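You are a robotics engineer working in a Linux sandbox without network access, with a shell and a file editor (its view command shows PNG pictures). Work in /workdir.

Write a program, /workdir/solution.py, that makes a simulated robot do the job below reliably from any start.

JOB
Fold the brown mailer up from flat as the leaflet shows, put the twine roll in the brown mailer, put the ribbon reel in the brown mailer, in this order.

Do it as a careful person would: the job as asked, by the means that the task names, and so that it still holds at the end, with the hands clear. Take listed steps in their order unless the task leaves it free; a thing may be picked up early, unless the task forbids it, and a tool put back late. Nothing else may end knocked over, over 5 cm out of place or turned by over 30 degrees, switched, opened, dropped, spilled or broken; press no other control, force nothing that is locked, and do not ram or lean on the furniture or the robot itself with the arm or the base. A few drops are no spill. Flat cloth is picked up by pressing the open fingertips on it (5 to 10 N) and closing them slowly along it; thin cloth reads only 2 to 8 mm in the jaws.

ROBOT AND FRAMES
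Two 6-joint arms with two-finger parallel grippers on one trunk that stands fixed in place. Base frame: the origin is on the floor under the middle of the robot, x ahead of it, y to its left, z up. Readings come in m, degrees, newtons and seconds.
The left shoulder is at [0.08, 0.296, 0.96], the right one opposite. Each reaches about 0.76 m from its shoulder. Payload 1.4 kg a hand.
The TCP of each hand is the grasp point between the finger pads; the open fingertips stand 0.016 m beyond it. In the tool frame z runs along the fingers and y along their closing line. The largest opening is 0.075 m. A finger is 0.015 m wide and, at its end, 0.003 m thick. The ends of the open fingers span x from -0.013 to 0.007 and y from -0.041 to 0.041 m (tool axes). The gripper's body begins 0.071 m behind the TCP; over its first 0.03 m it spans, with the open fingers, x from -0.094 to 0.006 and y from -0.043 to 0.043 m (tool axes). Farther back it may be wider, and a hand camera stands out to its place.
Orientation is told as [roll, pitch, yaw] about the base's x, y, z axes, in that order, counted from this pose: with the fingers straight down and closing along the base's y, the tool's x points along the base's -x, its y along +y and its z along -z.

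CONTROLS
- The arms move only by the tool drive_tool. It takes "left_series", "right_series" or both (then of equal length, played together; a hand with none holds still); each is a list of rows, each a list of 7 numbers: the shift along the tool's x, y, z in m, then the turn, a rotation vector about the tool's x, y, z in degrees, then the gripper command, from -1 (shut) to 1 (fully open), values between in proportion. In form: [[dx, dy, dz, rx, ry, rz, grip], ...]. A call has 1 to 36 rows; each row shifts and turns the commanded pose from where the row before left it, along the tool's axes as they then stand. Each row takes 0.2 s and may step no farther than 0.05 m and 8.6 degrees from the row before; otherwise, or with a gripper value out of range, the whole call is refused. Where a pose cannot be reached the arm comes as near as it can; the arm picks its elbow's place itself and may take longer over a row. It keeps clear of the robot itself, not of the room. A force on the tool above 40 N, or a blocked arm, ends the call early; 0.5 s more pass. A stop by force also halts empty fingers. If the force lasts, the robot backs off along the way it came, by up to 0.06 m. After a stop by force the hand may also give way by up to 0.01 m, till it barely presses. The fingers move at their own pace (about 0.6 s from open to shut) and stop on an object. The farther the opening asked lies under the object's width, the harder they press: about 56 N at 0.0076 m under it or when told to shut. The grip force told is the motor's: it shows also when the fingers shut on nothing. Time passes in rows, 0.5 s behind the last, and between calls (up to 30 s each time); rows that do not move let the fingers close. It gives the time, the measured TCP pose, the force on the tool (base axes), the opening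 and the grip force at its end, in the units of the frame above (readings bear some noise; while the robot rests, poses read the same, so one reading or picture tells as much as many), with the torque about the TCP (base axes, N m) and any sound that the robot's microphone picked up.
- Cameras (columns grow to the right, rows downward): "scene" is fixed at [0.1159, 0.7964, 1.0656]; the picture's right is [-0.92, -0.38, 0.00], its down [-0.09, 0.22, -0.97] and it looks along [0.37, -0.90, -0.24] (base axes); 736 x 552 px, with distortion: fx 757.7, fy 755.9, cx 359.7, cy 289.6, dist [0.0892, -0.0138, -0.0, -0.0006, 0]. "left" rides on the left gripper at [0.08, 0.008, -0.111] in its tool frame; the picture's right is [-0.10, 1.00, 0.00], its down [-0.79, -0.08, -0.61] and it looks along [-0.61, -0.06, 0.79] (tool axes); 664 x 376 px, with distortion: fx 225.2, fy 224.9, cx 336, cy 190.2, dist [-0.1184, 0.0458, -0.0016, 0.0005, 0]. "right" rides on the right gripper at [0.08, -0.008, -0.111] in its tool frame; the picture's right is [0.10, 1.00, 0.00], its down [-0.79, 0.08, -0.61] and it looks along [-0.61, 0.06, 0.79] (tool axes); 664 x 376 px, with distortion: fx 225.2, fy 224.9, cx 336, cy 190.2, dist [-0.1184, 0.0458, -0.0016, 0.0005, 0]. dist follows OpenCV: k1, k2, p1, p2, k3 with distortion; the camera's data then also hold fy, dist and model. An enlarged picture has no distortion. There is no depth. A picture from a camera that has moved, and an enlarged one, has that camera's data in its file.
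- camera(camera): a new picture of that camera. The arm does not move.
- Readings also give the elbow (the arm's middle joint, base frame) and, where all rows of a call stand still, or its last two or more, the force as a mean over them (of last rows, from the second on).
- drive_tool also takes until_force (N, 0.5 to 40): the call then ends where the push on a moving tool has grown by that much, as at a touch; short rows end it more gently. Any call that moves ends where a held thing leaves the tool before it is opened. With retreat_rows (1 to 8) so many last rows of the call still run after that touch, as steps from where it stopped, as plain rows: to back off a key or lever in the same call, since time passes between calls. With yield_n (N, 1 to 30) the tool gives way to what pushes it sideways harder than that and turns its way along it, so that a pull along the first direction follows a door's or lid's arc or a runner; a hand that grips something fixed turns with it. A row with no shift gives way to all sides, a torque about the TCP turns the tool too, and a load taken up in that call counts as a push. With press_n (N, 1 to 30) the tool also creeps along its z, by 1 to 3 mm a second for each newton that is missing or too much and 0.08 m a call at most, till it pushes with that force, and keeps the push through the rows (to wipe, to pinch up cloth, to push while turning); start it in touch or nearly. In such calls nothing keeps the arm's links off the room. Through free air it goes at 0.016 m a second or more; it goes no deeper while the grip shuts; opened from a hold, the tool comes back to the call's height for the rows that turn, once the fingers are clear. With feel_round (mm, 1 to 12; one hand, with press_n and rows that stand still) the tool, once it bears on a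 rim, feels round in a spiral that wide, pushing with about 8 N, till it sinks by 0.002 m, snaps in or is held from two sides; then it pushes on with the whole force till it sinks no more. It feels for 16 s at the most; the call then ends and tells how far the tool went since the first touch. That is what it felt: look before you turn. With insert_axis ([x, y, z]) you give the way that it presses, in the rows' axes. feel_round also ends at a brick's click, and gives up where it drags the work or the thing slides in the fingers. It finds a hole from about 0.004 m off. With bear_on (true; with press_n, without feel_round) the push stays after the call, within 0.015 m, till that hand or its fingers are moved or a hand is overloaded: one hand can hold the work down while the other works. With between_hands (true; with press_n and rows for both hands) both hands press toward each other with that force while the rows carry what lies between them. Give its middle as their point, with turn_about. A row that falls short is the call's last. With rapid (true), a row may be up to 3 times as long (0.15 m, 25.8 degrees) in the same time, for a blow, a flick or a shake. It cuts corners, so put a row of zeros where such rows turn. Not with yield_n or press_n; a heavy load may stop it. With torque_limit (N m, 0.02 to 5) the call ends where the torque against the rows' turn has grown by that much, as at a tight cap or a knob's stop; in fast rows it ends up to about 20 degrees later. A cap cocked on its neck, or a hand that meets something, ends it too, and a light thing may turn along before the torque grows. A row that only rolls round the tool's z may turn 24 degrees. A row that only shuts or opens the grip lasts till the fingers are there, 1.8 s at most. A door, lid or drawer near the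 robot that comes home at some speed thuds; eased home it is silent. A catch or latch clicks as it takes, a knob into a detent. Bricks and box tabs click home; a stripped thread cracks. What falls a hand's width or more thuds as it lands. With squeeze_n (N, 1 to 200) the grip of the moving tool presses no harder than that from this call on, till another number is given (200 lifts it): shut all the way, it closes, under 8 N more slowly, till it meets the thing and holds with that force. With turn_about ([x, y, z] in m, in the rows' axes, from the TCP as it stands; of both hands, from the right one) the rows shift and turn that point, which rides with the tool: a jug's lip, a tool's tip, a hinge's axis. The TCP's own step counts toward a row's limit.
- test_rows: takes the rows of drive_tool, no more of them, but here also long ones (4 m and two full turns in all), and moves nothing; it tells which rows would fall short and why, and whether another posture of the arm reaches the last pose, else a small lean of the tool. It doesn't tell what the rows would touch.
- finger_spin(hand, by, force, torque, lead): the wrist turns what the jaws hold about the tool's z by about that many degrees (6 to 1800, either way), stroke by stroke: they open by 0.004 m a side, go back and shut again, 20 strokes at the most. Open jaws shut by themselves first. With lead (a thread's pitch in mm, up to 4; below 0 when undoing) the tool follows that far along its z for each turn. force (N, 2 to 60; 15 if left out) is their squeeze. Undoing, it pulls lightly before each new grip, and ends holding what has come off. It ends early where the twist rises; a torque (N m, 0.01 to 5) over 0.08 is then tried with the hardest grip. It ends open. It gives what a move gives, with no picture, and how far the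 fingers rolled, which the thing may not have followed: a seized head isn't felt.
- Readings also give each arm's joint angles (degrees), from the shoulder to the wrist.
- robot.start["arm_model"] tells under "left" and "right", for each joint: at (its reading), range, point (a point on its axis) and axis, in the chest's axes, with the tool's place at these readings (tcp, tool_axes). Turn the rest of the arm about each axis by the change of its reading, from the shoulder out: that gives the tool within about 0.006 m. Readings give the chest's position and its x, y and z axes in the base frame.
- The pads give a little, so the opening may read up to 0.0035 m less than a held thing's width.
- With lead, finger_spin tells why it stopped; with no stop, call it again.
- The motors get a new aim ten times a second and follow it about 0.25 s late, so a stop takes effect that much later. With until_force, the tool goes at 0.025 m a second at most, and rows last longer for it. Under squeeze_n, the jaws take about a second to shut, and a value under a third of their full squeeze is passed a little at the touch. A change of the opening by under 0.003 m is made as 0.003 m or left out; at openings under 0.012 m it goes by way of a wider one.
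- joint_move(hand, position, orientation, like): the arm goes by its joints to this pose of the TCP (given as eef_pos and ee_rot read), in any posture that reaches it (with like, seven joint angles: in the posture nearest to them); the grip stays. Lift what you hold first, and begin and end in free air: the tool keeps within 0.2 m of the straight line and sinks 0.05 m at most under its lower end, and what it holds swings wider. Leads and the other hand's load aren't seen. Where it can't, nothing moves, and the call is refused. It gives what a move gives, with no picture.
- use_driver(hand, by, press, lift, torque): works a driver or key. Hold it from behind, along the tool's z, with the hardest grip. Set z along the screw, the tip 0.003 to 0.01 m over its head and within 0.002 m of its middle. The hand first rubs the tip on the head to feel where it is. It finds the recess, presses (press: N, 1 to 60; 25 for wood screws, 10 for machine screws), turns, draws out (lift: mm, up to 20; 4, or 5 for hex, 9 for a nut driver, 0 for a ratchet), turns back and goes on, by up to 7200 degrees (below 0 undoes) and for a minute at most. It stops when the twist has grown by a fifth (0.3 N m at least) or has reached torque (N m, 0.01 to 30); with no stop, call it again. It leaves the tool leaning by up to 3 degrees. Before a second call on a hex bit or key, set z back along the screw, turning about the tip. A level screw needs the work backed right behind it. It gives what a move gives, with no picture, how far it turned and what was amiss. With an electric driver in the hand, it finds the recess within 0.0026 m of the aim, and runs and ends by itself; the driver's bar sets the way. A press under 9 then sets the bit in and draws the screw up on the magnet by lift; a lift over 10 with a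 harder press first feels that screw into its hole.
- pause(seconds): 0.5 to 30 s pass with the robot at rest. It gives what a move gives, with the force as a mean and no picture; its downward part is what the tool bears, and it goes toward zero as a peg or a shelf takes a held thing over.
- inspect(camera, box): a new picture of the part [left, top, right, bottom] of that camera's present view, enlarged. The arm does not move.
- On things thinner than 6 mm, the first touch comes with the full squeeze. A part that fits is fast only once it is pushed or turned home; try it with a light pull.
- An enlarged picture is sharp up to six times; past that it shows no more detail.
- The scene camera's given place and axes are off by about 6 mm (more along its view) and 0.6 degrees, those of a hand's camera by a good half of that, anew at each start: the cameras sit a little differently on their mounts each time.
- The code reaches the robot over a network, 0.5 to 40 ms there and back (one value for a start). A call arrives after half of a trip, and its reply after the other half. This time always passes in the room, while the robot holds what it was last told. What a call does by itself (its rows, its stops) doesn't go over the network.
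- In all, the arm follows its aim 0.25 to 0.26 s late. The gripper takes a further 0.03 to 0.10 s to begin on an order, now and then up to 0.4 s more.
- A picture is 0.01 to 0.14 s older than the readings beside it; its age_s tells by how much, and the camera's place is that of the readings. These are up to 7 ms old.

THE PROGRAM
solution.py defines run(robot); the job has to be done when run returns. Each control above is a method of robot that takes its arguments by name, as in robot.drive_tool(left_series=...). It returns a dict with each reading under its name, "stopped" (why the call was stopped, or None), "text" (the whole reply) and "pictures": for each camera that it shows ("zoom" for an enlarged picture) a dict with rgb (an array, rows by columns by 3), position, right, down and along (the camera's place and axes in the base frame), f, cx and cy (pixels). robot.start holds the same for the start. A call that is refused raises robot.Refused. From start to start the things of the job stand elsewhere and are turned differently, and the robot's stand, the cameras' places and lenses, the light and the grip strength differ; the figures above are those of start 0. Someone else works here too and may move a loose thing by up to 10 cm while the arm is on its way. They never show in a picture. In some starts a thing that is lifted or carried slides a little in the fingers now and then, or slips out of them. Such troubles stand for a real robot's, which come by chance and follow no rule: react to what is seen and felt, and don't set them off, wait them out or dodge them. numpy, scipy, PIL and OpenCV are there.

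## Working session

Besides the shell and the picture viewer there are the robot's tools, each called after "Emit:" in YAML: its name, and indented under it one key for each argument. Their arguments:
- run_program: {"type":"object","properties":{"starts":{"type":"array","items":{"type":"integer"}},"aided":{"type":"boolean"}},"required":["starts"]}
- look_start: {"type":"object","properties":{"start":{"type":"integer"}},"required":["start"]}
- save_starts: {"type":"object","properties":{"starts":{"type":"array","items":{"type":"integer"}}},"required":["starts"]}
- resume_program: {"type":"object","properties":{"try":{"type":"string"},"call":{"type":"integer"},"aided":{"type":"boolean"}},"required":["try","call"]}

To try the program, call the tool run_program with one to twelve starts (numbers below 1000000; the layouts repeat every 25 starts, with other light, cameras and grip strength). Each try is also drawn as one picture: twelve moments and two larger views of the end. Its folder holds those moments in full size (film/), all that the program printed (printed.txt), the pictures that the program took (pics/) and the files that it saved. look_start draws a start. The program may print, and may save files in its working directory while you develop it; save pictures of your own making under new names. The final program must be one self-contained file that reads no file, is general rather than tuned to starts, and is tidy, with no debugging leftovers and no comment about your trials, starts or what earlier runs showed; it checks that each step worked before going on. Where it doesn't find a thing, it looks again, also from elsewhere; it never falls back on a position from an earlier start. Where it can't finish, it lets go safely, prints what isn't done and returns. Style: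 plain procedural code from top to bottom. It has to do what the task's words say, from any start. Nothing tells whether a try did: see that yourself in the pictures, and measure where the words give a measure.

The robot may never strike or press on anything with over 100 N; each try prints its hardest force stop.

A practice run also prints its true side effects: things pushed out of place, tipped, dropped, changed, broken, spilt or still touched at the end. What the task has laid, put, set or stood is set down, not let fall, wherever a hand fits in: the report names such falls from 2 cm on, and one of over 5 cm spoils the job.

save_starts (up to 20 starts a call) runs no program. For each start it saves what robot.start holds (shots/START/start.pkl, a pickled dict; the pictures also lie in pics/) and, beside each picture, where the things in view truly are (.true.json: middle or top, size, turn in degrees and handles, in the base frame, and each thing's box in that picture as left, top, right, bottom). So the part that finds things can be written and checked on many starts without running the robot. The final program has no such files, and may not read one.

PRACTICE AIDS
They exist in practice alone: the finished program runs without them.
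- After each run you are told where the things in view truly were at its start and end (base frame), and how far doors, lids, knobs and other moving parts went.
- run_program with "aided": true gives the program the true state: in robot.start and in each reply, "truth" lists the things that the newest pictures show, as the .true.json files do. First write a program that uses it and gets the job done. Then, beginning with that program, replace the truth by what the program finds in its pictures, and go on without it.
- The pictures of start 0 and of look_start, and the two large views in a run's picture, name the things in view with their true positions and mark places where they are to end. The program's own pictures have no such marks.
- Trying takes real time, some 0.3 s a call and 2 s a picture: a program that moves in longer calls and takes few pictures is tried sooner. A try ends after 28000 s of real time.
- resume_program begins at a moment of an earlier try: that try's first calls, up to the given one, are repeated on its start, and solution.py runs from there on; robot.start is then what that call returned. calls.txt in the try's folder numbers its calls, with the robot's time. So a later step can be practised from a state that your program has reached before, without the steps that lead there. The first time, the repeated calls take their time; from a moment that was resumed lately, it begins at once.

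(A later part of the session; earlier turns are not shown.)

```bash
cd /workdir && cat src/d_side.py src/e_job.py src/x_dbg.py
```

```text
# ---------------------------------------------------------------- the ears

def look_at_side(h, *guesses):
    hover(h, h + ' outer', (-15 * SIDE[h], -75, 95), stance(0, 0, 25, h == 'left'), *guesses)


def fold_ear(h, ear):
    """Push the front or back ear well round with a fingertip from the side, so that it rests square to its wall."""
    F, s = frame('floor'), SIDE[h]
    end, goal, R = (1, 157, stance(0, 50 * s, 40)) if ear == 'back' else (-1, 149, stance(0, 48 * s, 12))

    def point(a, force=0.):
        push = force * (0.3 + a / 110) * A(-end * cos(a), s * sin(a), 0)
        return aim(h, F, (end * (54 - 36 * sin(a)), -s * (85 + 36 * cos(a)), 24), R, push=push)

    approach(h, aim(h, F, (end * 88 + 5, -s * 171, 64), R, opening=0), 0.81)
    go(h, aim(h, F, (end * 88 + 5, -s * 121, 24), R), step=0.015)
    go(h, *[point(a, 1) for a in (0, 30, 60, 90, 110, 128)], step=0.008)
    rep('  ear 128', h, F)  # DEV
    order = goal - 8
    for _ in range(3):
        go(h, point(order, 1), step=0.006, still=1)
        x, y, _ = tip_place(h, F)
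        short = goal - np.degrees(np.arctan2(54 - end * x, -s * y - 85))
        rep(f'  ear {order:.0f} short {short:.0f}', h, F)  # DEV
        if short < 2:
            break
        order += min(short, 10)
    wait(10)
    go(h, *[point(a) for a in (130, 105, 80, 55)], step=0.008)
    go(h, aim(h, F, (end * 30, -s * 165, 55), R))
    S['folds'][f'{h} {ear} ear'] = 92
    rep(f'{h} {ear} ear', h, F)  # DEV


def fold_ears(h):
    hold(OTHER[h], frame('floor'), (-4, 34 * SIDE[h]), stance(0, -17 * SIDE[h], 33))
    look_at_side(h)
    fold_ear(h, 'back')
    fold_ear(h, 'front')


def straighten_front(h):
    """Push the front wall, which the ears have drawn outward, past upright again and ease off."""
    F, s = frame('floor'), SIDE[h]
    R = stance(0, 55 * s, 8)
    go(h, aim(h, F, (-90, -s * 150, 55), R), aim(h, F, (-90, -s * 72, 34), R), step=0.02)
    go(h, aim(h, F, (-55, -s * 72, 34), R, push=(2.5, 0, 0)), step=0.008, still=1)
    rep('  upright', h, F)  # DEV
    go(h, aim(h, F, (-82, -s * 72, 34), R), step=0.004)
    go(h, aim(h, F, (-90, -s * 150, 70), R))
    S['folds']['front'] = 82
    rep('straight', h, F)  # DEV


def clamp_ear(h):
    """Pinch a back ear, swing the back wall upright by it, and pin the mailer through the ear's lower edge."""
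    def point(wall, off, opening, force=0.):
        R = stance(0, 0, wall - 47)
        place = A(51.5 + 20.5 * cos(wall) - 33.5 * sin(wall), -85 * SIDE[h], 1.5 + 20.5 * sin(wall) + 33.5 * cos(wall))
        return aim(h, frame('floor'), place - off * R[:, 2], R, (1, 0, 16), opening, (0, 0, -force))

    for _ in range(3):
        look_at_side(h)
        start = np.clip(S['seen']['back'], 66, 80)
        approach(h, point(start, 70, 44))
        go(h, point(start, 0, 44), step=0.012, still=1)
        rep('  around', h, frame('floor'), (1, 0, 16))  # DEV
        go(h, point(start, 0, 10), step=0.003)
        go(h, point(start, 0, 0), squeeze_n=200, still=3)
        rep(f'  on ear w{width(h):.1f}', h, frame('floor'), (1, 0, 16))  # DEV
        if 1 < width(h) < 5:
            go(h, *[point(wall, 0, 0, 2) for wall in np.linspace(start, 91, 5)[1:]], step=0.005, turn=3, still=1)
            rep('  swung', h, frame('floor'), (1, 0, 16))  # DEV
            pin(h, point(91, 0, 0, 18), point(91, 0, 0), point(90, 0, 34), point(90, 70, 34))
            rep(f'clamp w{width(h):.1f}', h, frame('floor'), (1, 0, 16))  # DEV
            S['folds']['back'] = 86
            return
        go(h, point(start, 0, 44), point(start, 70, 44))
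    raise Stuck(f'the {h} back ear is not caught')


# ---------------------------------------------------------------- the side walls

def side_point(h, y, z, tilt, opening, *push):
    """The waypoint that brings the tip of the outer finger to a place beside a side wall."""
    flip = h == 'left'
    return aim(h, frame(h + ' outer'), (-8 * SIDE[h], y, z), stance(0, tilt, 28, flip),
               (1, (2 * flip - 1) * opening / 2, 16), opening, (0, *push) if push else None)


def outer_tip(h):
    """Where the tip of the outer finger is, across the side wall's crease and above the table."""
    return tip_place(h, frame(h + ' outer'), (1, -SIDE[h] * width(h) / 2, 16))[1:]


def side_way(h, *points):
    for args in points:
        go(h, side_point(h, *args), step=0.006, turn=4)
        rep(f'  {args[:2]} w{width(h):.0f} {outer_tip(h).round()}')  # DEV


def roll_top(h):
    """Slide the jaws over the inner wall and the wall's narrow top, and bend the crease behind that."""
    F, flip, lean = frame(h + ' outer'), h == 'left', 26
    approach(h, side_point(h, -130, 50, 52, 36), 0.82)
    go(h, side_point(h, -127, 14, 52, 36), still=1)
    go(h, side_point(h, -122, 6, 52, 36), step=0.004, still=1)
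    z = 6 + np.clip(6 - outer_tip(h)[1], -3, 3) * 0.7
    side_way(h, (-101, z, 52, 36), (-96, 24, 52, 36, 0, 0.7), (-76, 32, 50, 30, 0.6, 0.6))

    def point(outer, tilt, opening, depth, force):
        crease = A(0, -53.1 * cos(outer), 1.5 + 53.1 * sin(outer))
        place = crease - depth * A(0, -sin(tilt), cos(tilt)) - 1.5 * A(0, cos(tilt), sin(tilt))
        tip = toe(lean), -SIDE[h] * max(opening, 3) / 2, 16
        return aim(h, F, place, stance(0, tilt, lean, flip), tip, opening, force * A(0, sin(outer), cos(outer)))

    def depth_now():
        p = tip_place(h, F, (toe(lean), -SIDE[h] * (width(h) / 2 - 1.5), 16))
        return 53.1 - np.hypot(p[1], p[2] - 1.5)

    depth = 4
    for opening in (24, 14, 14):
        go(h, point(32, 50, opening, depth, 1), step=0.006, still=1)
        rep(f'  deep w{width(h):.1f} d{depth_now():.1f} x{depth:.1f}')  # DEV
        depth += np.clip(0.8 * (2 - depth_now()), -4, 4) * (opening < 20)
    go(h, point(32, 50, 0, depth, 0), squeeze_n=18, still=2)
    rep(f'  clamped w{width(h):.1f} d{depth_now():.1f}', h, F, (1, 0, 16))  # DEV
    for outer, tilt, force in ((22, 48, 2), (10, 45, 5), (6, 32, 6), (5, 18, 7), (4, 4, 7), (3, -8, 7), (3, -18, 7)):
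        go(h, point(outer, tilt, 0, 2, -force), step=0.008, turn=4)
        rep(f'  roll {outer} {tilt} w{width(h):.1f}', h, F, (1, 0, 16))  # DEV
    wait(4)
    go(h, point(5, -8, 0, 0, -1), point(25, -8, 0, 0, 1), point(42, -8, 0, 0, 1.5), step=0.008, still=3)
    rep(f'  lifted w{width(h):.1f}', h, F, (1, 0, 16))  # DEV
    go(h, point(28, 0, 0, 0, 0), step=0.008)
    go(h, aim(h, F, (0, -47, 38), stance(0, 0, lean, flip), (1, 0, 16), 34), step=0.008, still=1)
    go(h, aim(h, F, (0, -47, 100), stance(0, 0, lean, flip), (1, 0, 16), 34), step=0.02)
    S['folds'].update(side_state(h, 14, 52, 15))
    rep('top', h, F)  # DEV


def wall_grip(h, z, opening, force=0.):
    """The waypoint of jaws that stand astride a side wall."""
    return aim(h, frame(h + ' outer'), (-8 * SIDE[h], 3.5, z), stance(0, 0, 28, h == 'left'), (1, 0, 16), opening,
               (0, 0, -force))


def close_side(h):
    """Lift the outer wall with one finger, turn the inner wall in with the other, and squeeze its tab home."""
    clicks, z = S['clicks'], np.clip(S['seen'][h + ' outer'] / 3, 5, 12)
    go(h, side_point(h, -85, 62, 50, 75), side_point(h, -70, 22, 50, 75), still=1)
    side_way(h, (-62, z, 50, 75), (-50, z, 50, 75), (-44, 17, 50, 75, 0.5, 0.5), (-36, 28, 53, 75, 1.2, 1),
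             (-22, 37, 58, 75, 2.3, 1))
    extra = np.zeros(2)
    for z, tilt, opening, inward, down in ((39, 58, 75, 2.2, 0), (38, 56, 52, 2, 0), (37, 38, 44, 1.4, 0.5),
                                           (36, 19, 35, 0.9, 1.3), (34, 0, 27, 0.6, 2), (24, 0, 26, 0.6, 4),
                                           (14, 0, 25, 0.6, 5), (14, 0, 18, 0.6, 4)):
        side_way(h, (-2, z, tilt, opening, inward + extra[0], extra[1] - down))
        extra += np.clip(0.12 * (A(-2, z) - outer_tip(h)), -0.6, 0.6)
    for force, squeeze in ((4, 12), (10, 20), (18, 30)):
        go(h, wall_grip(h, 14, 0, force), step=0.012, still=2, squeeze_n=squeeze)
        rep(f'  down {force} w{width(h):.1f}', h, frame(h + ' outer'))  # DEV
        if S['clicks'] > clicks:
            break
    go(h, wall_grip(h, 14, 0), step=0.012, still=1)
    go(h, wall_grip(h, 16, 32), still=2)
    go(h, wall_grip(h, 90, 32), step=0.015)
    rep(f'closed {S["clicks"] - clicks}')  # DEV


def seat(h):
    """Lay the closed fingers across the top of a side wall and press its tab down into the slot."""
    F, R = frame(h + ' outer'), stance(0, 55, 28, h == 'left')

    def point(z, force=0.):
        return aim(h, F, (-8 * SIDE[h], 19, z), R, (1, 0, 16), 0, (0, 0, -force))

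    go(h, point(90), point(66), still=1)
    go(h, point(54, 2), step=0.005)
    rep('  on top', h, F, (1, 0, 16))  # DEV
    for force in (8, 16):
        go(h, point(53, force), step=0.01, still=2)
        rep(f'  seat {force}', h, F, (1, 0, 16))  # DEV
    go(h, point(54), step=0.012)
    go(h, point(90))


def side_state(h, outer, top, inner):
    return {h + ' outer': outer, h + ' top': top, h + ' inner': inner}


def fold_side(h):
    look_at_side(h)
    roll_top(h)
    for _ in range(2):
        look_at_side(h)
        close_side(h)
        S['folds'].update(side_state(h, 90, 85, 95))
        look_at_side(h, side_state(h, 53, 45, 65), side_state(h, 14, 52, 20))
        if S['seen'][h + ' outer'] > 75:
            seat(h)
            rep('seated')  # DEV
            return
        adopt(h + ' outer', h + ' top', h + ' inner')
    raise Stuck(f'the tab of the {h} wall is not in its slot')


def clamp_wall(h):
    """Pinch a finished side wall, which keeps its ears in place, and pin the mailer through it."""
    go(h, wall_grip(h, 90, 34))
    go(h, wall_grip(h, 14, 34), step=0.015, still=1)
    go(h, wall_grip(h, 14, 0), squeeze_n=40, still=3)
    pin(h, wall_grip(h, 12, 0, 18), wall_grip(h, 14, 0), wall_grip(h, 14, 32), wall_grip(h, 90, 32))
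    rep(f'clamp wall w{width(h):.1f}', h, frame(h + ' outer'))  # DEV


def fold_ends():
    """Both ends: the ears in, the outer walls up, the inner walls rolled over them."""
    fold_ears('right')
    retire('right')
    unpin('left')
    fold_ears('left')
    straighten_front('left')
    mark('ears')  # DEV
    clamp_ear('left')
    unpin('right')
    mark('clamped')  # DEV
    fold_side('right')
    clamp_wall('right')
    unpin('left')
    mark('right')  # DEV
    fold_side('left')
    retire('left')
    unpin('right')
    mark('left')  # DEV


# ---------------------------------------------------------------- carrying the two things

CARRY = {'twine roll': dict(hand='left', height=24, lean=40, place=(8, 36), entry=14),
         'ribbon reel': dict(hand='right', height=11, lean=31, place=(-6, -27), entry=8)}
PAD = (-4, 0, 10)


def carry_point(name, F, place, lean, opening=None):
    """The waypoint at which the middle of the thing's foot is at this place."""
    return aim(CARRY[name]['hand'], F, A(*place) + A(0, 0, CARRY[name]['height']), stance(0, 0, lean), PAD, opening)


def above(lean):
    return A(-60 * sin(lean), 0, 60 + 60 * cos(lean))


def carry_margin(name, place, lean):
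    R = stance(0, 0, lean)
    return margin(CARRY[name]['hand'], on_table(place), [((0, 0, 10), R), (above(lean) + A(0, 0, 20), R)])


def holding(name):
    return 35 < width(CARRY[name]['hand']) < 62


def sight(name, lean):
    """Look at a thing from just above it until the hand stands right for it."""
    h = CARRY[name]['hand']
    for _ in range(5):
        approach(h, carry_point(name, on_table(S['at'][name]), above(lean), lean, 75))
        score, place = spot(prepare(look(h)), name, S['at'][name])
        print('sight', name, round(score, 2), place * 1000, titem(name))  # DEV
        if score > 0.7:
            moved, S['at'][name] = np.linalg.norm(place - S['at'][name]), place
            if moved < 0.02:
                return
        else:
            retire(h)
            find_thing(name)
    raise Stuck(f'the {name} is not found')


def pick(name, lean):
    h = CARRY[name]['hand']
    for _ in range(4):
        sight(name, lean)
        F = on_table(S['at'][name])
        if go(h, carry_point(name, F, (-8, 0, 45), lean), still=1) and go(h, carry_point(name, F, (0, 0, 0), lean),
                                                                       step=0.012, still=1):
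            set_grip(h, 0, squeeze_n=15, still=4)
            rep(f'gripped {name} w{width(h):.1f} {titem(name)}', h, F, PAD)  # DEV
            if holding(name):
                return
        release(name, lean, 75)
    raise Stuck(f'the {name} could not be picked up')


def release(name, lean, opening):
    """Open the fingers and lift them off, noting the place between them as the thing's."""
    h = CARRY[name]['hand']
    S['at'][name] = tip_place(h, on_table((0, 0)), PAD)[:2] / 1000
    set_grip(h, opening, still=3)
    go(h, carry_point(name, on_table(S['at'][name]), (-8, 0, 55), lean), step=0.015)


def set_aside(name, place):
    h = CARRY[name]['hand']
    for _ in range(4):
        lean = max((0, 15, 30), key=lambda a: min(carry_margin(name, S['at'][name], a), carry_margin(name, place, a), 12)
                   - abs(a - 15) / 10)
        pick(name, lean)
        F = on_table(place)
        if go(h, carry_point(name, on_table(S['at'][name]), (0, 0, 17), lean), carry_point(name, F, (0, 0, 17), lean),
              step=0.02):
            go(h, carry_point(name, F, (0, 0, -2), lean), step=0.006, still=1)
        release(name, lean, 75)
        sight(name, lean)
        if np.linalg.norm(S['at'][name] - place) < 0.015:
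            return retire(h)
    raise Stuck(f'the {name} could not be set aside')


def make_room(now, *later):
    """Set aside whichever thing stands within the first outlines, if possible where the later ones miss it too."""
    near, back, right, left = S['edges']
    gaps = [distance_to(area(shapes)) for shapes in (now, *later)]
    x, y = GRID[..., 0], GRID[..., 1]
    for name, other in zip(THINGS, list(THINGS)[::-1]):
        if gaps[0][cell(S['at'][name])] > 0.04:
            continue
        free = (x > near + 0.05) & (x < back - 0.03) & (y > right + 0.05) & (y < left - 0.05)
        free &= (distance_to(S['leaflet']) > 0.06) & (np.linalg.norm(GRID - S['at'][other], axis=2) > 0.13)
        cost = np.linalg.norm(GRID - S['at'][name], axis=2) + 100 * np.maximum(0.05 - gaps[0], 0)
        cost += sum(0.3 * (gap < 0.048) + 5 * np.maximum(0.056 - gap, 0) for gap in gaps)
        for place in GRID[free][np.argsort(cost[free])][:3000:5]:
            if max(carry_margin(name, place, lean) for lean in (15, 30)) > 8:
                break
        print('aside', name, S['at'][name], place, [round(float(g[cell(place)]), 3) for g in gaps])  # DEV
        if np.linalg.norm(place - S['at'][name]) > 0.02:
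            set_aside(name, place)


def put_in(name):
    """Carry a thing low to the mailer's side, lift it over the wall and set it down on the floor."""
    h, lean, (x, y), entry = (CARRY[name][key] for key in ('hand', 'lean', 'place', 'entry'))
    for _ in range(4):
        look_at_side(h)
        pick(name, lean)
        F, beside = frame('floor'), -190 * SIDE[h]
        carried = go(h, carry_point(name, on_table(S['at'][name]), (0, 0, 17), lean),
                     carry_point(name, F, (x - entry, beside, 17), lean), step=0.025)
        carried = carried and go(h, carry_point(name, F, (x - entry, beside, 72), lean),
                                 carry_point(name, F, (x - entry, y, 72), lean), step=0.02, still=1)
        rep(f'over box w{width(h):.1f} {titem(name)}', h, F, PAD)  # DEV
        if carried and holding(name):
            go(h, carry_point(name, F, (x - entry / 2, y, 30), lean), carry_point(name, F, (x, y, 10), lean), step=0.01)
            go(h, carry_point(name, F, (x, y, 1), lean), step=0.004, still=1)
            rep(f'set down w{width(h):.1f} {titem(name)}', h, F, PAD)  # DEV
            set_grip(h, 2000 * THINGS[name][0] + 8, still=3)
            go(h, carry_point(name, F, (x - entry, y, 45), lean), carry_point(name, F, (x - entry - 10, y, 85), lean),
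               step=0.012)
            keep(look(h)); rep(f'put {titem(name)}')  # DEV
            return retire(h)
        release(name, lean, 75)
    raise Stuck(f'the {name} does not stay in the fingers')


# ---------------------------------------------------------------- the job

def patch(X, u, v0, v1):
    """A rectangle on the table in the axes of the mailer at X, in mm."""
    return A((-u, v0, 0), (u, v0, 0), (u, v1, 0), (-u, v1, 0)) / 1000 @ X[0].T + X[1]


def sweep(X, goal, folds):
    """What the mailer and the hand that draws it pass over."""
    return [shape for pose in [X] + route(X, goal) for shape in footprint(pose, folds) + [patch(pose, 100, -135, -50)]]


def get_ready():
    """Calibrate, find the things, and choose where the mailer is to lie: first crosswise, then facing the robot."""
    for h in HANDS:
        jump(h, *home(h))
    if not any(calibrate() for _ in range(3)):
        raise Stuck('the flat mailer is not seen well enough')
    tX()  # DEV
    pics = []
    for h in HANDS:
        pics += [overview(h, *view) for view in OVERVIEWS[:2]]
        retire(h)
    for name in THINGS:
        if not find_thing(name, pics):
            raise Stuck(f'the {name} is not found')
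    survey(pics)
    near, back, right, left = S['edges']
    x = min(np.clip(near + 0.15, 0.39, 0.46), max(back - 0.225, 0.38))
    if abs(yaw_of(S['X'])) < 90:
        S['crosswise'], S['front hand'] = flat_pose(x, min(0.02, left - 0.38), 0), 'right'
    else:
        S['crosswise'], S['front hand'] = flat_pose(x, max(-0.02, right + 0.28), 180), 'left'
    S['facing'] = flat_pose(max(x, 0.42), np.clip((right + left) / 2, -0.02, 0.02), -90)
    print('edges', np.round(S['edges'], 3), S['X'][1], round(yaw_of(S['X'])), S['crosswise'][1], S['facing'][1])  # DEV


def fold_mailer():
    crosswise, facing, h = S['crosswise'], S['facing'], S['front hand']
    for_walls = [patch(crosswise, 120, -240, 430)] + footprint(crosswise, {})
    for_walls += sweep(crosswise, facing, {'front': 80, 'back': 70})
    for_sides = [patch(facing, 330, -140, 110), patch(facing, 150, 0, 400), patch(facing, 700, -400, -55)]

    make_room([shape for X in [S['X']] + route(S['X'], crosswise) for shape in footprint(X, {})], for_walls, for_sides)
    mark('room')  # DEV
    slide_to(crosswise)
    for hand in HANDS:
        retire(hand)
    make_room(for_walls, for_sides)
    mark('station')  # DEV
    raise_front(h)
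    mark('front')  # DEV
    raise_back(OTHER[h])
    mark('back')  # DEV
    move_mailer([h], facing)
    make_room(for_sides)
    mark('turned')  # DEV

    for h in ('right', 'left'):
        retire(OTHER[h])
        set_ajar(h, h + ' inner', (-12 * SIDE[h], 25, h == 'left'), 13)
    mark('ajar')  # DEV
    fold_ends()


def let_go():
    for h in HANDS:
        if h not in S['pins']:
            retire(h)
    for h in list(S['pins']):
        unpin(h)


def run(robot):
    setup(robot)
    S['robot'] = Count(robot)  # DEV
    to_do = ['fold the mailer'] + [f'put the {name} in the mailer' for name in THINGS]
    try:
        get_ready()
        mark('ready')  # DEV
        fold_mailer()
        to_do.pop(0)
        for name in THINGS:
            put_in(name)
            to_do.pop(0)
            mark(name[:5])  # DEV
        print('The mailer is folded, with the twine roll and the ribbon reel in it.')
    except (Stuck, robot.Refused) as why:
        let_go()
        print(f'Stopped, because {why}. Not done: {", ".join(to_do)}.')

import pickle, os, time
np.set_printoptions(precision=2,suppress=True,linewidth=170)
def bright(pic,k=1):
    im=pic['rgb'].astype(float); g=np.log(0.45)/np.log(max(im.mean(),10)/255); im=(255*(im/255)**min(g,1)).astype(np.uint8)
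    return cv2.resize(im[:,:,::-1],None,fx=k,fy=k)
def draw(pic,X=None,ang={},k=1,edges=True):
    im=bright(pic,k)
    if 'robot' in pic:
        cs,_=cv2.findContours(cv2.resize(pic['robot'],None,fx=k,fy=k).astype(np.uint8),cv2.RETR_LIST,cv2.CHAIN_APPROX_NONE); cv2.drawContours(im,cs,-1,(0,200,0),1)
    if X is None: return im
    T=panels(X,ang)
    for n,p in BLANK.items():
        R,t=T[n]
        for l in p['loops']:
            l=(l[:,None]+(np.roll(l,-1,0)-l)[:,None]*np.arange(6)[None,:,None]/6).reshape(-1,3)
            P=l@R.T+t; ok=in_view(pic,P,-30); q=np.round(((project(pic,P)+.5)*k-.5)*8).astype(np.int32)
            for i in range(len(q)):
                if ok[i] and ok[i-1]: cv2.line(im,tuple(map(int,q[i])),tuple(map(int,q[i-1])),(255,255,0),1,cv2.LINE_AA,3)
    if edges:
        for e in find_edges(pic,T,3)[1]: cv2.circle(im,(int((e[0]+.5)*k),int((e[1]+.5)*k)),1,(0,0,255),-1)
    return im
def mont(ims,cols=3,w=640,labels=None,path='/workdir/tmp/m1.png'):
    ims=[cv2.resize(i,(w,int(i.shape[0]*w/i.shape[1])),interpolation=cv2.INTER_AREA) for i in ims]; h=max(i.shape[0] for i in ims)
    out=np.zeros((h*((len(ims)+cols-1)//cols),w*cols,3),np.uint8)
    for k,i in enumerate(ims):
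        if labels: cv2.putText(i,str(labels[k]),(4,16),0,.55,(0,255,255),2)
        out[k//cols*h:k//cols*h+i.shape[0],k%cols*w:k%cols*w+w]=i
    cv2.imwrite(path,out)
class Fake:
    def __init__(s,start): s.start=start
def shot(s):
    import json,glob
    st=pickle.load(open(f'/workdir/shots/{s}/start.pkl','rb')); setup(Fake(st)); T={}
    for f in glob.glob(f'/workdir/shots/{s}/pics/*.true.json'):
        for t in json.load(open(f))['things']: T[t['name']]=t
    return st,T
SH={'front':'F','back':'B','lid':'lid','tuck':'tuck'}
TN={'front':'front wall','back':'back wall','lid':'lid','tuck':'tuck flap'}
for _h in HANDS:
    for _a,_b,_c in (('front ear','front ear','fe'),('back ear','back ear','be'),('wing','lid wing','w'),('outer','outer wall','o'),('top','wall top','t'),('inner','inner wall','i')):
        TN[_h+' '+_a]=_h+' '+_b; SH[_h+' '+_a]=_h[0]+_c
def truth():
    T={t['name']:t for t in (S['last'].get('truth') or [])}
    if S.get('truth'): T={t['name']:t for t in S['truth']}; S['last']['truth']=S['truth']; S['truth']=None
    return T
def tfolds():
    T=truth(); return {k:T['brown mailer '+n]['now'] for k,n in TN.items() if 'brown mailer '+n in T}
def tX():
    m=truth().get('brown mailer')
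    if not m: return None
    R,t=flat_pose(*m['centre'][:2],m['yaw'])
    if 'gauge' not in S: Q=S['X'][0]@R.T; S['gauge']=(Q,S['X'][1]-Q@t)
    Q,d=S['gauge']; return Q@R,Q@t+d
def rep(tag,h=None,F=None,tip=(-4,0,16)):
    f=tfolds(); P=S.setdefault('shown',{}); s=' '.join(f'{SH[k]}{v:.0f}' for k,v in f.items() if abs(v-P.get(k,0))>1.4); P.update({k:v for k,v in f.items() if abs(v-P.get(k,0))>1.4}); e=ms=''
    if h: F=F or S['X']; e=f" {h[0]}:{np.round(tip_place(h,F,tip)).astype(int).tolist()} f{np.round(F[0].T@S['last'][h+'_ft_force']).astype(int).tolist()}".replace(', ',',')
    X=tX()
    if X:
        m=truth()['brown mailer']; d=np.round(S['X'][0].T@(X[1]-S['X'][1])*1000+[0,0,(m['centre'][2]-.7415)*1000]).astype(int); dy=wrap(yaw_of(X)-yaw_of(S['X']))
        if np.abs(d).max()>1 or abs(dy)>1.2 or m['tilt']: ms=f"M{d.tolist()} y{dy:.0f} t{m['tilt']}".replace(', ',',')
    if ms==S.get('ms'): ms=''
    else: S['ms']=ms
    snd=[l[:80] for l in S['last']['text'].split('\n') if 'sound' in l or 'heard' in l]
    print(tag,'|',s,'|',ms,e,*snd)
def keep(pic):
    S['n']=S.get('n',0)+1
    pickle.dump((dict({k:v for k,v in pic.items() if k not in ('red','yellow','light','warm','card','robot')}),tX(),tfolds(),{k:S[k] for k in ('arm','offset','mount','cast','X','folds')}),open(f"v{S['n']:03d}.pkl",'wb'))
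def cheat(cam):
    pic=look(cam); S['folds'].update(tfolds()); X=tX()
    F=fit([pic],X,S['folds'],{k:2 for k,v in S['folds'].items() if v>3},(4,4,1,.3,.3,2),(6,4,3,3))
    S['X']=flat_pose(*F['X'][1][:2],yaw_of(F['X'])); keep(pic)
    print('  seen',cam,S['X'][1][:2]*1000,round(yaw_of(S['X']),1),'vs truth',(F['X'][1]-X[1])*1000,round(wrap(yaw_of(F['X'])-yaw_of(X)),1),F['hits'],round(F['share'],2))
class Count:
    def __init__(s,r,n=0): s.r=r; s.n=n; s.start=r.start; s.Refused=r.Refused
    def __getattr__(s,k):
        def f(**kw):
            out=getattr(s.r,k)(**kw); s.n+=1; return out
        return f
def mark(name):
    print('== MARK',name,'call',S['robot'].n,'t',S['last']['time_s'])
    pickle.dump(({k:v for k,v in S.items() if k not in ('robot','truth')},S['robot'].n),open(f'{name}.pkl','wb'))
def restore(robot,run,name):
    import glob
    D,n=pickle.load(open(glob.glob(f'/workdir/runs/{run}*/{name}.pkl')[0],'rb')); S.update(D); S['robot']=Count(robot,n)

def titem(name):
    t=truth().get(name)
    if not t or 'gauge' not in S: return ''
    Q,d=S['gauge']; return f"true{np.round((Q@A(*t['centre'])+d-[0,0,TABLE])*1000).astype(int).tolist()} tilt{t.get('tilt')}"
def told(pic,F):
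    keep(pic); X=tX(); f=tfolds()
    e=f"d{np.round(F['X'][0].T@(F['X'][1]-X[1])*1000).astype(int).tolist()} y{wrap(yaw_of(F['X'])-yaw_of(X)):.1f}".replace(', ',',') if X else ''
    print(f"  SEE{S['n']}",pic['camera'],np.round(F['X'][1][:2]*1000).astype(int).tolist(),round(yaw_of(F['X'])),e,F['hits'],round(F['share'],2),' '.join(f"{SH[k]}{F['folds'][k]:.0f}"+(f"/{f[k]:.0f}" if k in f and abs(f[k]-F['folds'][k])>2.5 else '') for k in F['doubt']))
import builtins,sys
def print(*a,**k):
    if os.environ.get('OFFLINE') or os.getcwd()=='/workdir': return builtins.print(*a,**k)
    with open('log.txt','a') as f: builtins.print(*a,**k,file=f)
    if str(a[0]).startswith(('Stopped','The mailer')): builtins.print(*a,**k)
```

```bash
cd /workdir && cat src/b_vis.py src/c_cal.py
```

```text
# ---------------------------------------------------------------- the blank

THICK = 0.003


def make_blank():
    """Panels in mm: u along the box, v toward the lid. Each has its parent, hinge and outline."""
    ear = [(85, 54.4), (127.6, 54.6), (131.3, 58.5), (131.3, 86.5), (106.6, 100.5), (85, 102.2)]
    wing = [(77, 107), (83.9, 108.2), (91.4, 111.7), (99.5, 118.5), (107.6, 128.1), (120.1, 148.7),
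            (120, 180.8), (77, 196.6)]
    outer = [(88.2, -51.5), (94, -52.7), (141.3, -52.7), (141.3, 52.7), (94, 52.7), (88.2, 51.5)]
    top = [(141.3, -48.8), (148.2, -48.4), (148.2, 48.4), (141.3, 48.8)]
    inner = [(148.2, -48.4), (197.8, -45.6), (197.8, -10), (200.6, -8), (200.6, 8), (197.8, 10),
             (197.8, 45.6), (148.2, 48.4)]

    def both(half):
        return half + [(-u, v) for u, v in half[::-1] if u]

    parts = {
        'base': (None, (0, 0), (1, 0), both([(88.2, -51.5), (88.2, 51.5)])),
        'front': ('base', (0, -51.5), (-1, 0),
                  both([(0, -93.2), (5.5, -94.6), (9.6, -98.6), (10.9, -104), (85, -104), (85, -51.5)])),
        'back': ('base', (0, 51.5), (1, 0), both([(84.8, 51.5), (84.8, 104.5)])),
        'lid': ('back', (0, 104.5), (1, 0), both([(77, 104.5), (77, 204.5)])),
        'tuck': ('lid', (0, 204.5), (1, 0),
                 both([(72, 204.5), (72, 228), (70.6, 236.1), (65.8, 243.4), (58.6, 248), (50.6, 249.7)]))}
    for h, s in SIDE.items():
        for name, parent, hinge, shape in (
                ('front ear', 'front', 85, [(u, -v) for u, v in ear]), ('back ear', 'back', 85, ear),
                ('wing', 'lid', 77, wing), ('outer', 'base', 88.2, outer),
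                ('top', h + ' outer', 141.3, top), ('inner', h + ' top', 148.2, inner)):
            parts[h + ' ' + name] = parent, (s * hinge, 0), (0, -s), [(s * u, v) for u, v in shape]
    blank = {}
    for name, (parent, point, axis, shape) in parts.items():
        shape = np.array(shape, float)
        if cv2.contourArea(shape.astype(np.float32), True) < 0:
            shape = shape[::-1]
        loops = [shape]
        if name == 'base':
            loops += [A([-1, 1], [1, 1], [1, -1], [-1, -1]) * [2.35, 10.85] + [u, 0] for u in (-81.2, 81.2)]
        loops = [np.c_[loop / 1000, np.full(len(loop), THICK / 2)] for loop in loops]
        points, tangents = [], []
        for loop in loops:
            for a, b in zip(loop, np.roll(loop, -1, 0)):
                n = max(1, round(np.linalg.norm(b - a) / 0.004))
                points += [a + (b - a) * (i + 0.5) / n for i in range(n)]
                tangents += [unit(b - a)] * n
        blank[name] = dict(parent=parent, point=A(*point, THICK * 500) / 1000, axis=A(*axis, 0), loops=loops,
                           points=np.array(points), tangents=np.array(tangents),
                           chain=blank[parent]['chain'] + [name] if parent else [])
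    return blank


BLANK = make_blank()


def panels(X, folds):
    """The pose of every panel, from the base's pose and the folds in degrees."""
    T = {'base': X}
    for name, p in BLANK.items():
        if p['parent']:
            R, t = T[p['parent']]
            Q = rot(*(p['axis'] * folds.get(name, 0.)))
            T[name] = R @ Q, t + R @ (p['point'] - Q @ p['point'])
    return T


# ---------------------------------------------------------------- pictures

def camera_pose(pic):
    return np.stack([pic['right'], pic['down'], pic['along']], 1), np.array(pic['position'])


def corrected(pic, offset, mount):
    """Where the camera of a picture stood, given the arm's joint offsets and the mount's error."""
    R, t = pic['told']
    if pic['camera'] in HANDS:
        q, (p, Q), _ = pic['arms'][pic['camera']]
        p1, Q1 = shifted(pic['camera'], q, (p, Q), offset)
        R, t = Q1 @ Q.T @ R, p1 + Q1 @ Q.T @ (t - p)
    return R @ rot(*mount[3:]), t + R @ mount[:3] / 1000


def place_camera(pic):
    R, pic['position'] = corrected(pic, S['offset'].get(pic['camera']), S['mount'][pic['camera']])
    pic['right'], pic['down'], pic['along'] = R.T
    return pic


def project(pic, P):
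    P = np.atleast_2d(P) - pic['position']
    z = P @ pic['along']
    x, y = P @ pic['right'] / z, P @ pic['down'] / z
    k1, k2, p1, p2 = pic.get('dist', np.zeros(5))[:4]
    r2 = x * x + y * y
    g = 1 + k1 * r2 + k2 * r2 * r2
    x, y = x * g + 2 * p1 * x * y + p2 * (r2 + 2 * x * x), y * g + p1 * (r2 + 2 * y * y) + 2 * p2 * x * y
    return np.stack([pic['f'] * x + pic['cx'], pic.get('fy', pic['f']) * y + pic['cy']], 1)


def in_view(pic, P, margin=0):
    d = np.atleast_2d(P) - pic['position']
    z, q, size = d @ pic['along'], project(pic, P), A(*pic['rgb'].shape[1::-1])
    return ((z > 0.02) & (np.linalg.norm(d, axis=1) < 2.4 * z)
            & np.all((q > margin) & (q < size - 1 - margin), 1))


def sample(image, q):
    q = np.asarray(q, np.float32)
    grid = q.reshape(q.shape[0], -1, 2)
    return cv2.remap(image, grid[..., 0], grid[..., 1], cv2.INTER_LINEAR,
                     borderMode=cv2.BORDER_REPLICATE).reshape(q.shape[:-1])


def pixels(pic, P):
    """Fixed-point pixels for drawing; what lies beside or behind the camera goes far out of the picture."""
    d = P - pic['position']
    z = d @ pic['along']
    ahead = np.linalg.norm(d - z[:, None] * pic['along'], axis=1) / 2.3 + 1e-3
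    return np.round(project(pic, P + np.maximum(ahead - z, 0)[:, None] * pic['along']) * 8).astype(np.int32)


def hand_parts(opening):
    """The hand as convex lumps, in the tool's axes."""
    def block(xs, ys, zs):
        return [(x, y, z) for x in xs for y in ys for z in zs]

    parts = [block((-96, 8), (-48, 48), (-60, -84)), block((-78, -10), (-34, 34), (-84, -200)),
             block((-20, 90), (-6, 6), (-112, -128))]
    for s in (-1, 1):
        levels = [block(xs, (s * opening / 2, s * (opening / 2 + thick)), (z,)) for xs, thick, z in (
            ((-10, 1), 3, 16), ((-33, 4), 14, -15), ((-50, 5), 20, -26), ((-92, 7), 30, -41), ((-92, 7), 30, -60))]
        parts += [a + b for a, b in zip(levels, levels[1:])]
    return [np.array(part, float) / 1000 for part in parts]


def robot_mask(pic):
    """Where the robot may hide the table."""
    mask = np.zeros(pic['rgb'].shape[:2], np.uint8)
    cube = A(*[(x, y, z) for x in (-1, 1) for y in (-1, 1) for z in (-1, 1)])
    for h, (q, pose, opening) in pic['arms'].items():
        p, R = shifted(h, q, pose, S['offset'][h])
        parts = [part @ R.T + p for part in hand_parts(opening)]
        if h == pic['camera']:
            parts = parts[:2] + parts[3:]
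        else:
            points = forward(h, q + S['offset'][h])[2]
            parts += [np.r_[a + 0.032 * cube, b + 0.032 * cube] for a, b in zip(points[1:], points[2:])]
            parts.append((A(0.09, 0, -0.12) + 0.018 * cube) @ R.T + p)
        for part in parts:
            if ((part - pic['position']) @ pic['along']).max() > 0.01:
                cv2.fillConvexPoly(mask, cv2.convexHull(pixels(pic, part)), 1, shift=3)
    spare = int(min(pic['f'] * (0.03 if pic['camera'] in HANDS else 0.006), 30))
    return cv2.dilate(mask, np.ones((2 * spare + 1,) * 2)).astype(np.float32)


def read_colours(pic):
    image = cv2.GaussianBlur(pic['rgb'].astype(np.float32), (0, 0), 0.8)
    L, cast = np.log(image + 3), np.float32(S['cast'].get(pic['camera'], (0, 0)))
    pic['red'], pic['yellow'] = L[..., 0] - L[..., 1] - cast[0], L[..., 1] - L[..., 2] - cast[1]
    pic['light'] = image.mean(2)
    pic['warm'] = pic['red'] + pic['yellow']
    pic['card'] = np.clip((pic['warm'] + 0.02) / 0.38, 0, 1) * np.clip((0.45 - pic['red']) / 0.18, 0, 1)


def develop(pic, camera):
    pic = {k: np.array(v) if isinstance(v, list) else v for k, v in pic.items()}
    pic.update(camera=camera, told=camera_pose(pic), arms={h: (joints(h), reading(h), width(h)) for h in HANDS})
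    place_camera(pic)
    read_colours(pic)
    pic['robot'] = robot_mask(pic)
    return pic


def wait(seconds):
    S['last'] = S['robot'].pause(seconds=seconds)


def look(camera):
    """A picture, taken once the camera's arm has come to rest."""
    for _ in range(4 if camera in HANDS else 0):
        before = reading(camera)[0]
        wait(0.5)
        if np.linalg.norm(reading(camera)[0] - before) < 0.0005:
            break
    reply = S['robot'].camera(camera=camera)
    S['truth'] = reply.get('truth')  # DEV
    return develop(reply['pictures'][camera], camera)


# ---------------------------------------------------------------- fitting the mailer to pictures

def silhouette(pic, T):
    mask = np.zeros(pic['rgb'].shape[:2], np.uint8)
    for name, (R, t) in T.items():
        loops = [(a[:, None] + (np.roll(a, -1, 0) - a)[:, None] * np.arange(4)[:, None] / 4).reshape(-1, 3)
                 for a in BLANK[name]['loops']]
        for face in (-THICK / 2, THICK / 2):
            cv2.fillPoly(mask, [pixels(pic, (a + A(0, 0, face)) @ R.T + t) for a in loops], 1, shift=3)
    return mask.astype(np.float32)


def find_edges(pic, T, reach):
    """Points of the model's outline, with the card's edge found near each, its normal and its panel."""
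    P = np.vstack([BLANK[n]['points'] @ R.T + t for n, (R, t) in T.items()])
    along = np.vstack([BLANK[n]['tangents'] @ R.T for n, (R, t) in T.items()])
    face = np.vstack([np.tile(R[:, 2], (len(BLANK[n]['points']), 1)) for n, (R, t) in T.items()])
    names = np.concatenate([[n] * len(BLANK[n]['points']) for n in T])
    outward = unit(np.cross(along, P - pic['position']))
    outward *= np.sign(np.sum(outward * np.cross(along, face), 1))[:, None]
    P = P + face * np.sign(np.sum(outward * face, 1))[:, None] * THICK / 2
    ok = in_view(pic, P, 4)
    q = np.where(ok[:, None], project(pic, P), 0)
    t = unit(project(pic, P + 1e-4 * along) - q)
    n = project(pic, P + 1e-4 * outward) - q
    n = unit(n - t * np.sum(n * t, 1)[:, None])
    mask = silhouette(pic, T)
    ok &= (sample(mask, q + 2.5 * n) < 0.3) & (sample(mask, q + 4 * n) < 0.3) & (sample(mask, q - 2 * n) > 0.5)
    P, q, n, t, names = P[ok], q[ok], n[ok], t[ok], names[ok]
    if not len(P):
        return P, q, n, names, names
    due = names[sample(pic['robot'], q) < 0.5]
    k = 8
    s = np.arange(-reach - k / 2, reach + k / 2 + 0.1, 0.5)
    line = q[:, None] + s[:, None] * n[:, None]
    profile = sum(sample(pic['card'], line + j * t[:, None]) for j in (-1.5, 0, 1.5)) / 3
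    total, i = np.cumsum(np.c_[np.zeros(len(P)), profile], 1), np.arange(k, len(s) - k)
    drop = ((total[:, i] - total[:, i - k]) - (total[:, i + k + 1] - total[:, i + 1])) / k
    drop[:, :] *= sample(pic['robot'], line[:, i]) < 0.5
    best = i[np.argmax(drop * (1 - 0.3 * (s[i] / reach) ** 2), 1)]
    window = profile[np.arange(len(P))[:, None], best[:, None] + np.arange(-k, k + 1)]
    high, low = window[:, :3].mean(1), window[:, -3:].mean(1)
    part = np.clip((window - low[:, None]) / np.maximum(high - low, 0.05)[:, None], 0, 1)
    edge = q + (s[best] + 0.5 * (part.sum(1) - k - 0.5))[:, None] * n
    ok = (drop[np.arange(len(P)), best - k] > 0.35) & (high > 0.55)
    ok &= np.all((edge > 4) & (edge < A(*mask.shape[::-1]) - 5), 1)
    return P[ok], edge[ok], n[ok], names[ok], due


def fit(pics, X, folds, loose, spread, reaches=(24, 24, 16, 10, 6, 4, 3, 3)):
    """Fit the pose and the loose folds ({name: degrees of doubt}) to the card's outline.
    spread is the doubt about the pose: three shifts in mm and three turns in degrees."""
    folds, names = dict(folds), list(loose)
    prior = np.r_[A(*spread[:3]) / 1000, np.radians([*spread[3:], *loose.values()])] ** -2.
    moved = np.zeros(len(prior))
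    for reach in reaches:
        T, rows, gaps, found, due = panels(X, folds), [], [], [], []
        for pic in pics:
            scale = max(1, pic['f'] / 400)
            P, edge, n, panel, wanted = find_edges(pic, T, int(np.ceil(reach * scale ** (1 if reach > 4 else 0.5))))
            q = project(pic, P)
            G = np.stack([np.sum((project(pic, P + 1e-5 * d) - q) * n, 1) / 1e-5 for d in np.eye(3)], 1)
            J = np.c_[G, np.cross(P - X[1], G), np.zeros((len(P), len(names)))]
            for j, name in enumerate(names):
                R, t = T[name]
                arm = np.cross(R @ BLANK[name]['axis'], P - R @ BLANK[name]['point'] - t)
                J[:, 6 + j] = np.sum(arm * G, 1) * np.isin(panel, [c for c in BLANK if name in BLANK[c]['chain']])
            rows.append(J / scale)
            gaps.append(np.sum((edge - q) * n, 1) / scale)
            found.append(panel)
            due.append(wanted)
        J, gap, noise, d = np.vstack(rows), np.concatenate(gaps), max(0.6, reach / 6), np.zeros(len(prior))
        for k in range(8):
            w = (1 + ((gap - J @ d) / (noise * (3 if k < 2 else 1))) ** 2) ** (-1. if k < 5 else -2.) / (3 * noise) ** 2
            H = J.T @ (J * w[:, None]) + np.diag(prior)
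            d = np.linalg.solve(H, J.T @ (w * gap) - moved * prior)
        moved += d
        X = rot(*np.degrees(d[3:6])) @ X[0], X[1] + d[:3]
        for j, name in enumerate(names):
            folds[name] = folds.get(name, 0.) + np.degrees(d[6 + j])
    found, due, cov = np.concatenate(found)[np.abs(gap - J @ d) < 1.5], np.concatenate(due), np.linalg.inv(H)
    return dict(X=X, folds=folds, cov=cov, hits=len(found), share=len(found) / max(len(due), 1),
                doubt={name: np.degrees(cov[6 + j, 6 + j] ** 0.5) for j, name in enumerate(names)},
                found={name: int(np.sum(found == name)) for name in BLANK},
                due={name: int(np.sum(due == name)) for name in BLANK})


CELL = 0.004
GRID = np.stack(np.meshgrid(np.arange(0.1, 0.9, CELL), np.arange(-0.6, 0.7, CELL), indexing='ij'), 2)


def from_above(pic, layer, height):
    """A layer of the picture as it lies on a level plane, and which cells are in plain view."""
    P = np.c_[GRID.reshape(-1, 2), np.full(GRID[..., 0].size, TABLE + height)]
    q = project(pic, P).reshape(GRID.shape)
    return sample(layer, q), in_view(pic, P, 2).reshape(GRID.shape[:2]) & (sample(pic['robot'], q) < 0.5)


def search_flat(pic, yaws):
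    """Likely poses of the flat blank anywhere on the table, the best first."""
    card, seen = from_above(pic, 2 * pic['card'] - 1, THICK)
    card, found = np.pad(np.where(seen, card, 0).astype(np.float32), 70), []
    for yaw in yaws:
        shape = np.zeros((141, 141), np.uint8)
        for p in BLANK.values():
            corners = (p['loops'][0] @ rot(z=yaw).T)[:, 1::-1] / CELL + 70
            cv2.fillPoly(shape, [np.round(corners * 8).astype(np.int32)], 1, shift=3)
        pattern = 2 * shape.astype(np.float32) - cv2.dilate(shape, np.ones((11, 11)))
        score = cv2.matchTemplate(card, pattern, cv2.TM_CCORR)
        peak = np.unravel_index(np.argmax(score), score.shape)
        found.append((score[peak], yaw, peak))
    found.sort(reverse=True)
    return [flat_pose(*GRID[peak], yaw) for i, (_, yaw, peak) in enumerate(found)
            if all(abs(wrap(yaw - better[1])) > 6 for better in found[:i])][:4]


def learn_cast(pic, T):
    """The camera's colour cast, from the known colour of the card."""
    card = (cv2.erode(silhouette(pic, T), np.ones((9, 9))) > 0) & (pic['robot'] < 0.5)
    if pic['camera'] not in S['cast'] and card.sum() > 2000:
        S['cast'][pic['camera']] = np.median(pic['red'][card]) - 0.16, np.median(pic['yellow'][card]) - 0.27


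# ---------------------------------------------------------------- calibration on the flat blank

VIEWS = ((0, 0, 0), (0, -22, 12), (0, 20, 25), (0, 48, 0), (30, 40, 10), (50, 15, 0), (90, -10, 0), (90, -25, 20),
         (80, 0, 25), (45, -10, 20), (0, -5, 28), (-35, 15, 10))
FREE = (20, 20, 20, 5, 5, 5)


def view_pose(h, target, R, distance=0.26):
    """A pose with these axes from which the hand's camera sees the target, fingers well above the table."""
    sight = R @ A(-0.35, 0, 0.94)
    p = target - distance * sight - R @ A(0.08, 0, -0.111)
    lowest = min((part @ R.T + p)[:, 2].min() for part in hand_parts(0))
    return p + sight / sight[2] * max(0, TABLE + 0.085 - lowest), R


def sight_flat(pic, near=None):
    """The flat blank's pose as this picture alone tells it."""
    yaws = range(0, 360, 4) if near is None else yaw_of(near) + np.arange(-12, 13, 4)
    for X in search_flat(pic, yaws) + ([] if near is None else [near]):
        F = fit([pic], X, {}, {}, FREE)
        if F['hits'] > 90 and F['share'] > 0.75:
            learn_cast(pic, panels(F['X'], {}))
            return F
    return None


def find_flat():
    """The flat blank's pose to within a few centimetres."""
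    for h in (None, 'right', 'left'):
        if h:
            approach(h, (*view_pose(h, A(0.48, 0, TABLE), DOWN, 0.33), 0))
        F = sight_flat(look(h or 'scene'))
        if h:
            retire(h)
        if F:
            return flat_pose(*F['X'][1][:2], yaw_of(F['X']))
    return None


def solve_errors(views, X):
    """Joint offsets, camera mounts and the blank's pose that best explain all views of it."""
    weights = [np.linalg.inv(np.linalg.cholesky(F['cov'] + play(pic, F))) for pic, F in views]

    def unpack(x):
        return (dict(left=x[0:6], right=x[6:12]), dict(left=x[12:18], right=x[18:24], scene=x[24:30]),
                flat_pose(X[1][0] + x[30] / 1000, X[1][1] + x[31] / 1000, yaw_of(X) + x[32]))

    def misfit(x):
        offset, mount, (R, t) = unpack(x)
        out = []
        for (pic, F), weight in zip(views, weights):
            Rc, tc = corrected(pic, offset.get(pic['camera']), mount[pic['camera']])
            Rp, tp = camera_pose(pic)
            Q = Rp @ Rc.T
            out.append(weight @ np.r_[tp + Q @ (t - tc) - F['X'][1], np.radians(rotvec(Q @ R @ F['X'][0].T))])
        prior = np.r_[[0.7, 0.7, 1.5, 2.5, 2.5, 2.5] * 2, [3.5, 3.5, 5, 0.4, 0.4, 0.4] * 2, 6, 6, 10, 0.7, 0.7, 0.7,
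                      50, 50, 10]
        return np.r_[np.concatenate(out), x / prior]

    solution = least_squares(misfit, np.zeros(33), loss='soft_l1', f_scale=2.5)
    S['offset'], S['mount'], S['X'] = unpack(solution.x)
    return np.sqrt(np.mean(solution.fun[:-33].reshape(-1, 6) ** 2, 1))


def play(pic, F):
    """How much a camera's place wavers from view to view, as a doubt about what it sees."""
    d = F['X'][1] - pic['position']
    lever = np.eye(6)
    lever[:3, 3:] = np.cross(np.eye(3), d).T
    return lever @ np.diag(np.r_[[0.0008] * 3, np.radians([0.12] * 3)] ** 2) @ lever.T


def calibrate():
    """Learn the errors of arms and cameras from many views of the flat blank. False if it moved meanwhile."""
    X = find_flat()
    if X is None:
        return False
    first = look('scene')
    views = [(first, sight_flat(first, X))]
    target = np.clip(X[1] + X[0] @ A(0, 0.05, 0), [0.42, -0.08, 0], [0.5, 0.08, 1])
    for h in HANDS:
        s = SIDE[h]
        for az, tilt, lean in VIEWS:
            poses = [view_pose(h, target - k * A(0.02, 0.02 * s, 0), stance(s * az, s * tilt, lean)) for k in range(5)]
            poses = [pose for pose in poses if inverse(h, *pose)[1] > 8]
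            if poses and go(h, *swing(h, *poses[0], 0), step=0.045):
                pic = look(h)
                views.append((pic, sight_flat(pic, X)))
        retire(h)
    last = look('scene')
    views.append((last, sight_flat(last, X)))
    if views[0][1] and views[-1][1]:
        before, after = (project(last, BLANK['base']['points'] @ F['X'][0].T + F['X'][1]) for _, F in (views[0], views[-1]))
        if np.linalg.norm(after - before, axis=1).mean() > 2.5:
            return False
    views = [view for view in views if view[1]]
    if len(views) < 10:
        return False
    misfit = solve_errors(views, X)
    print('misfit', np.round(np.sort(misfit)[-4:], 1), len(views))  # DEV
    return all(sum(pic['camera'] == h and m < 3 for (pic, F), m in zip(views, misfit)) >= 5 for h in HANDS)
```

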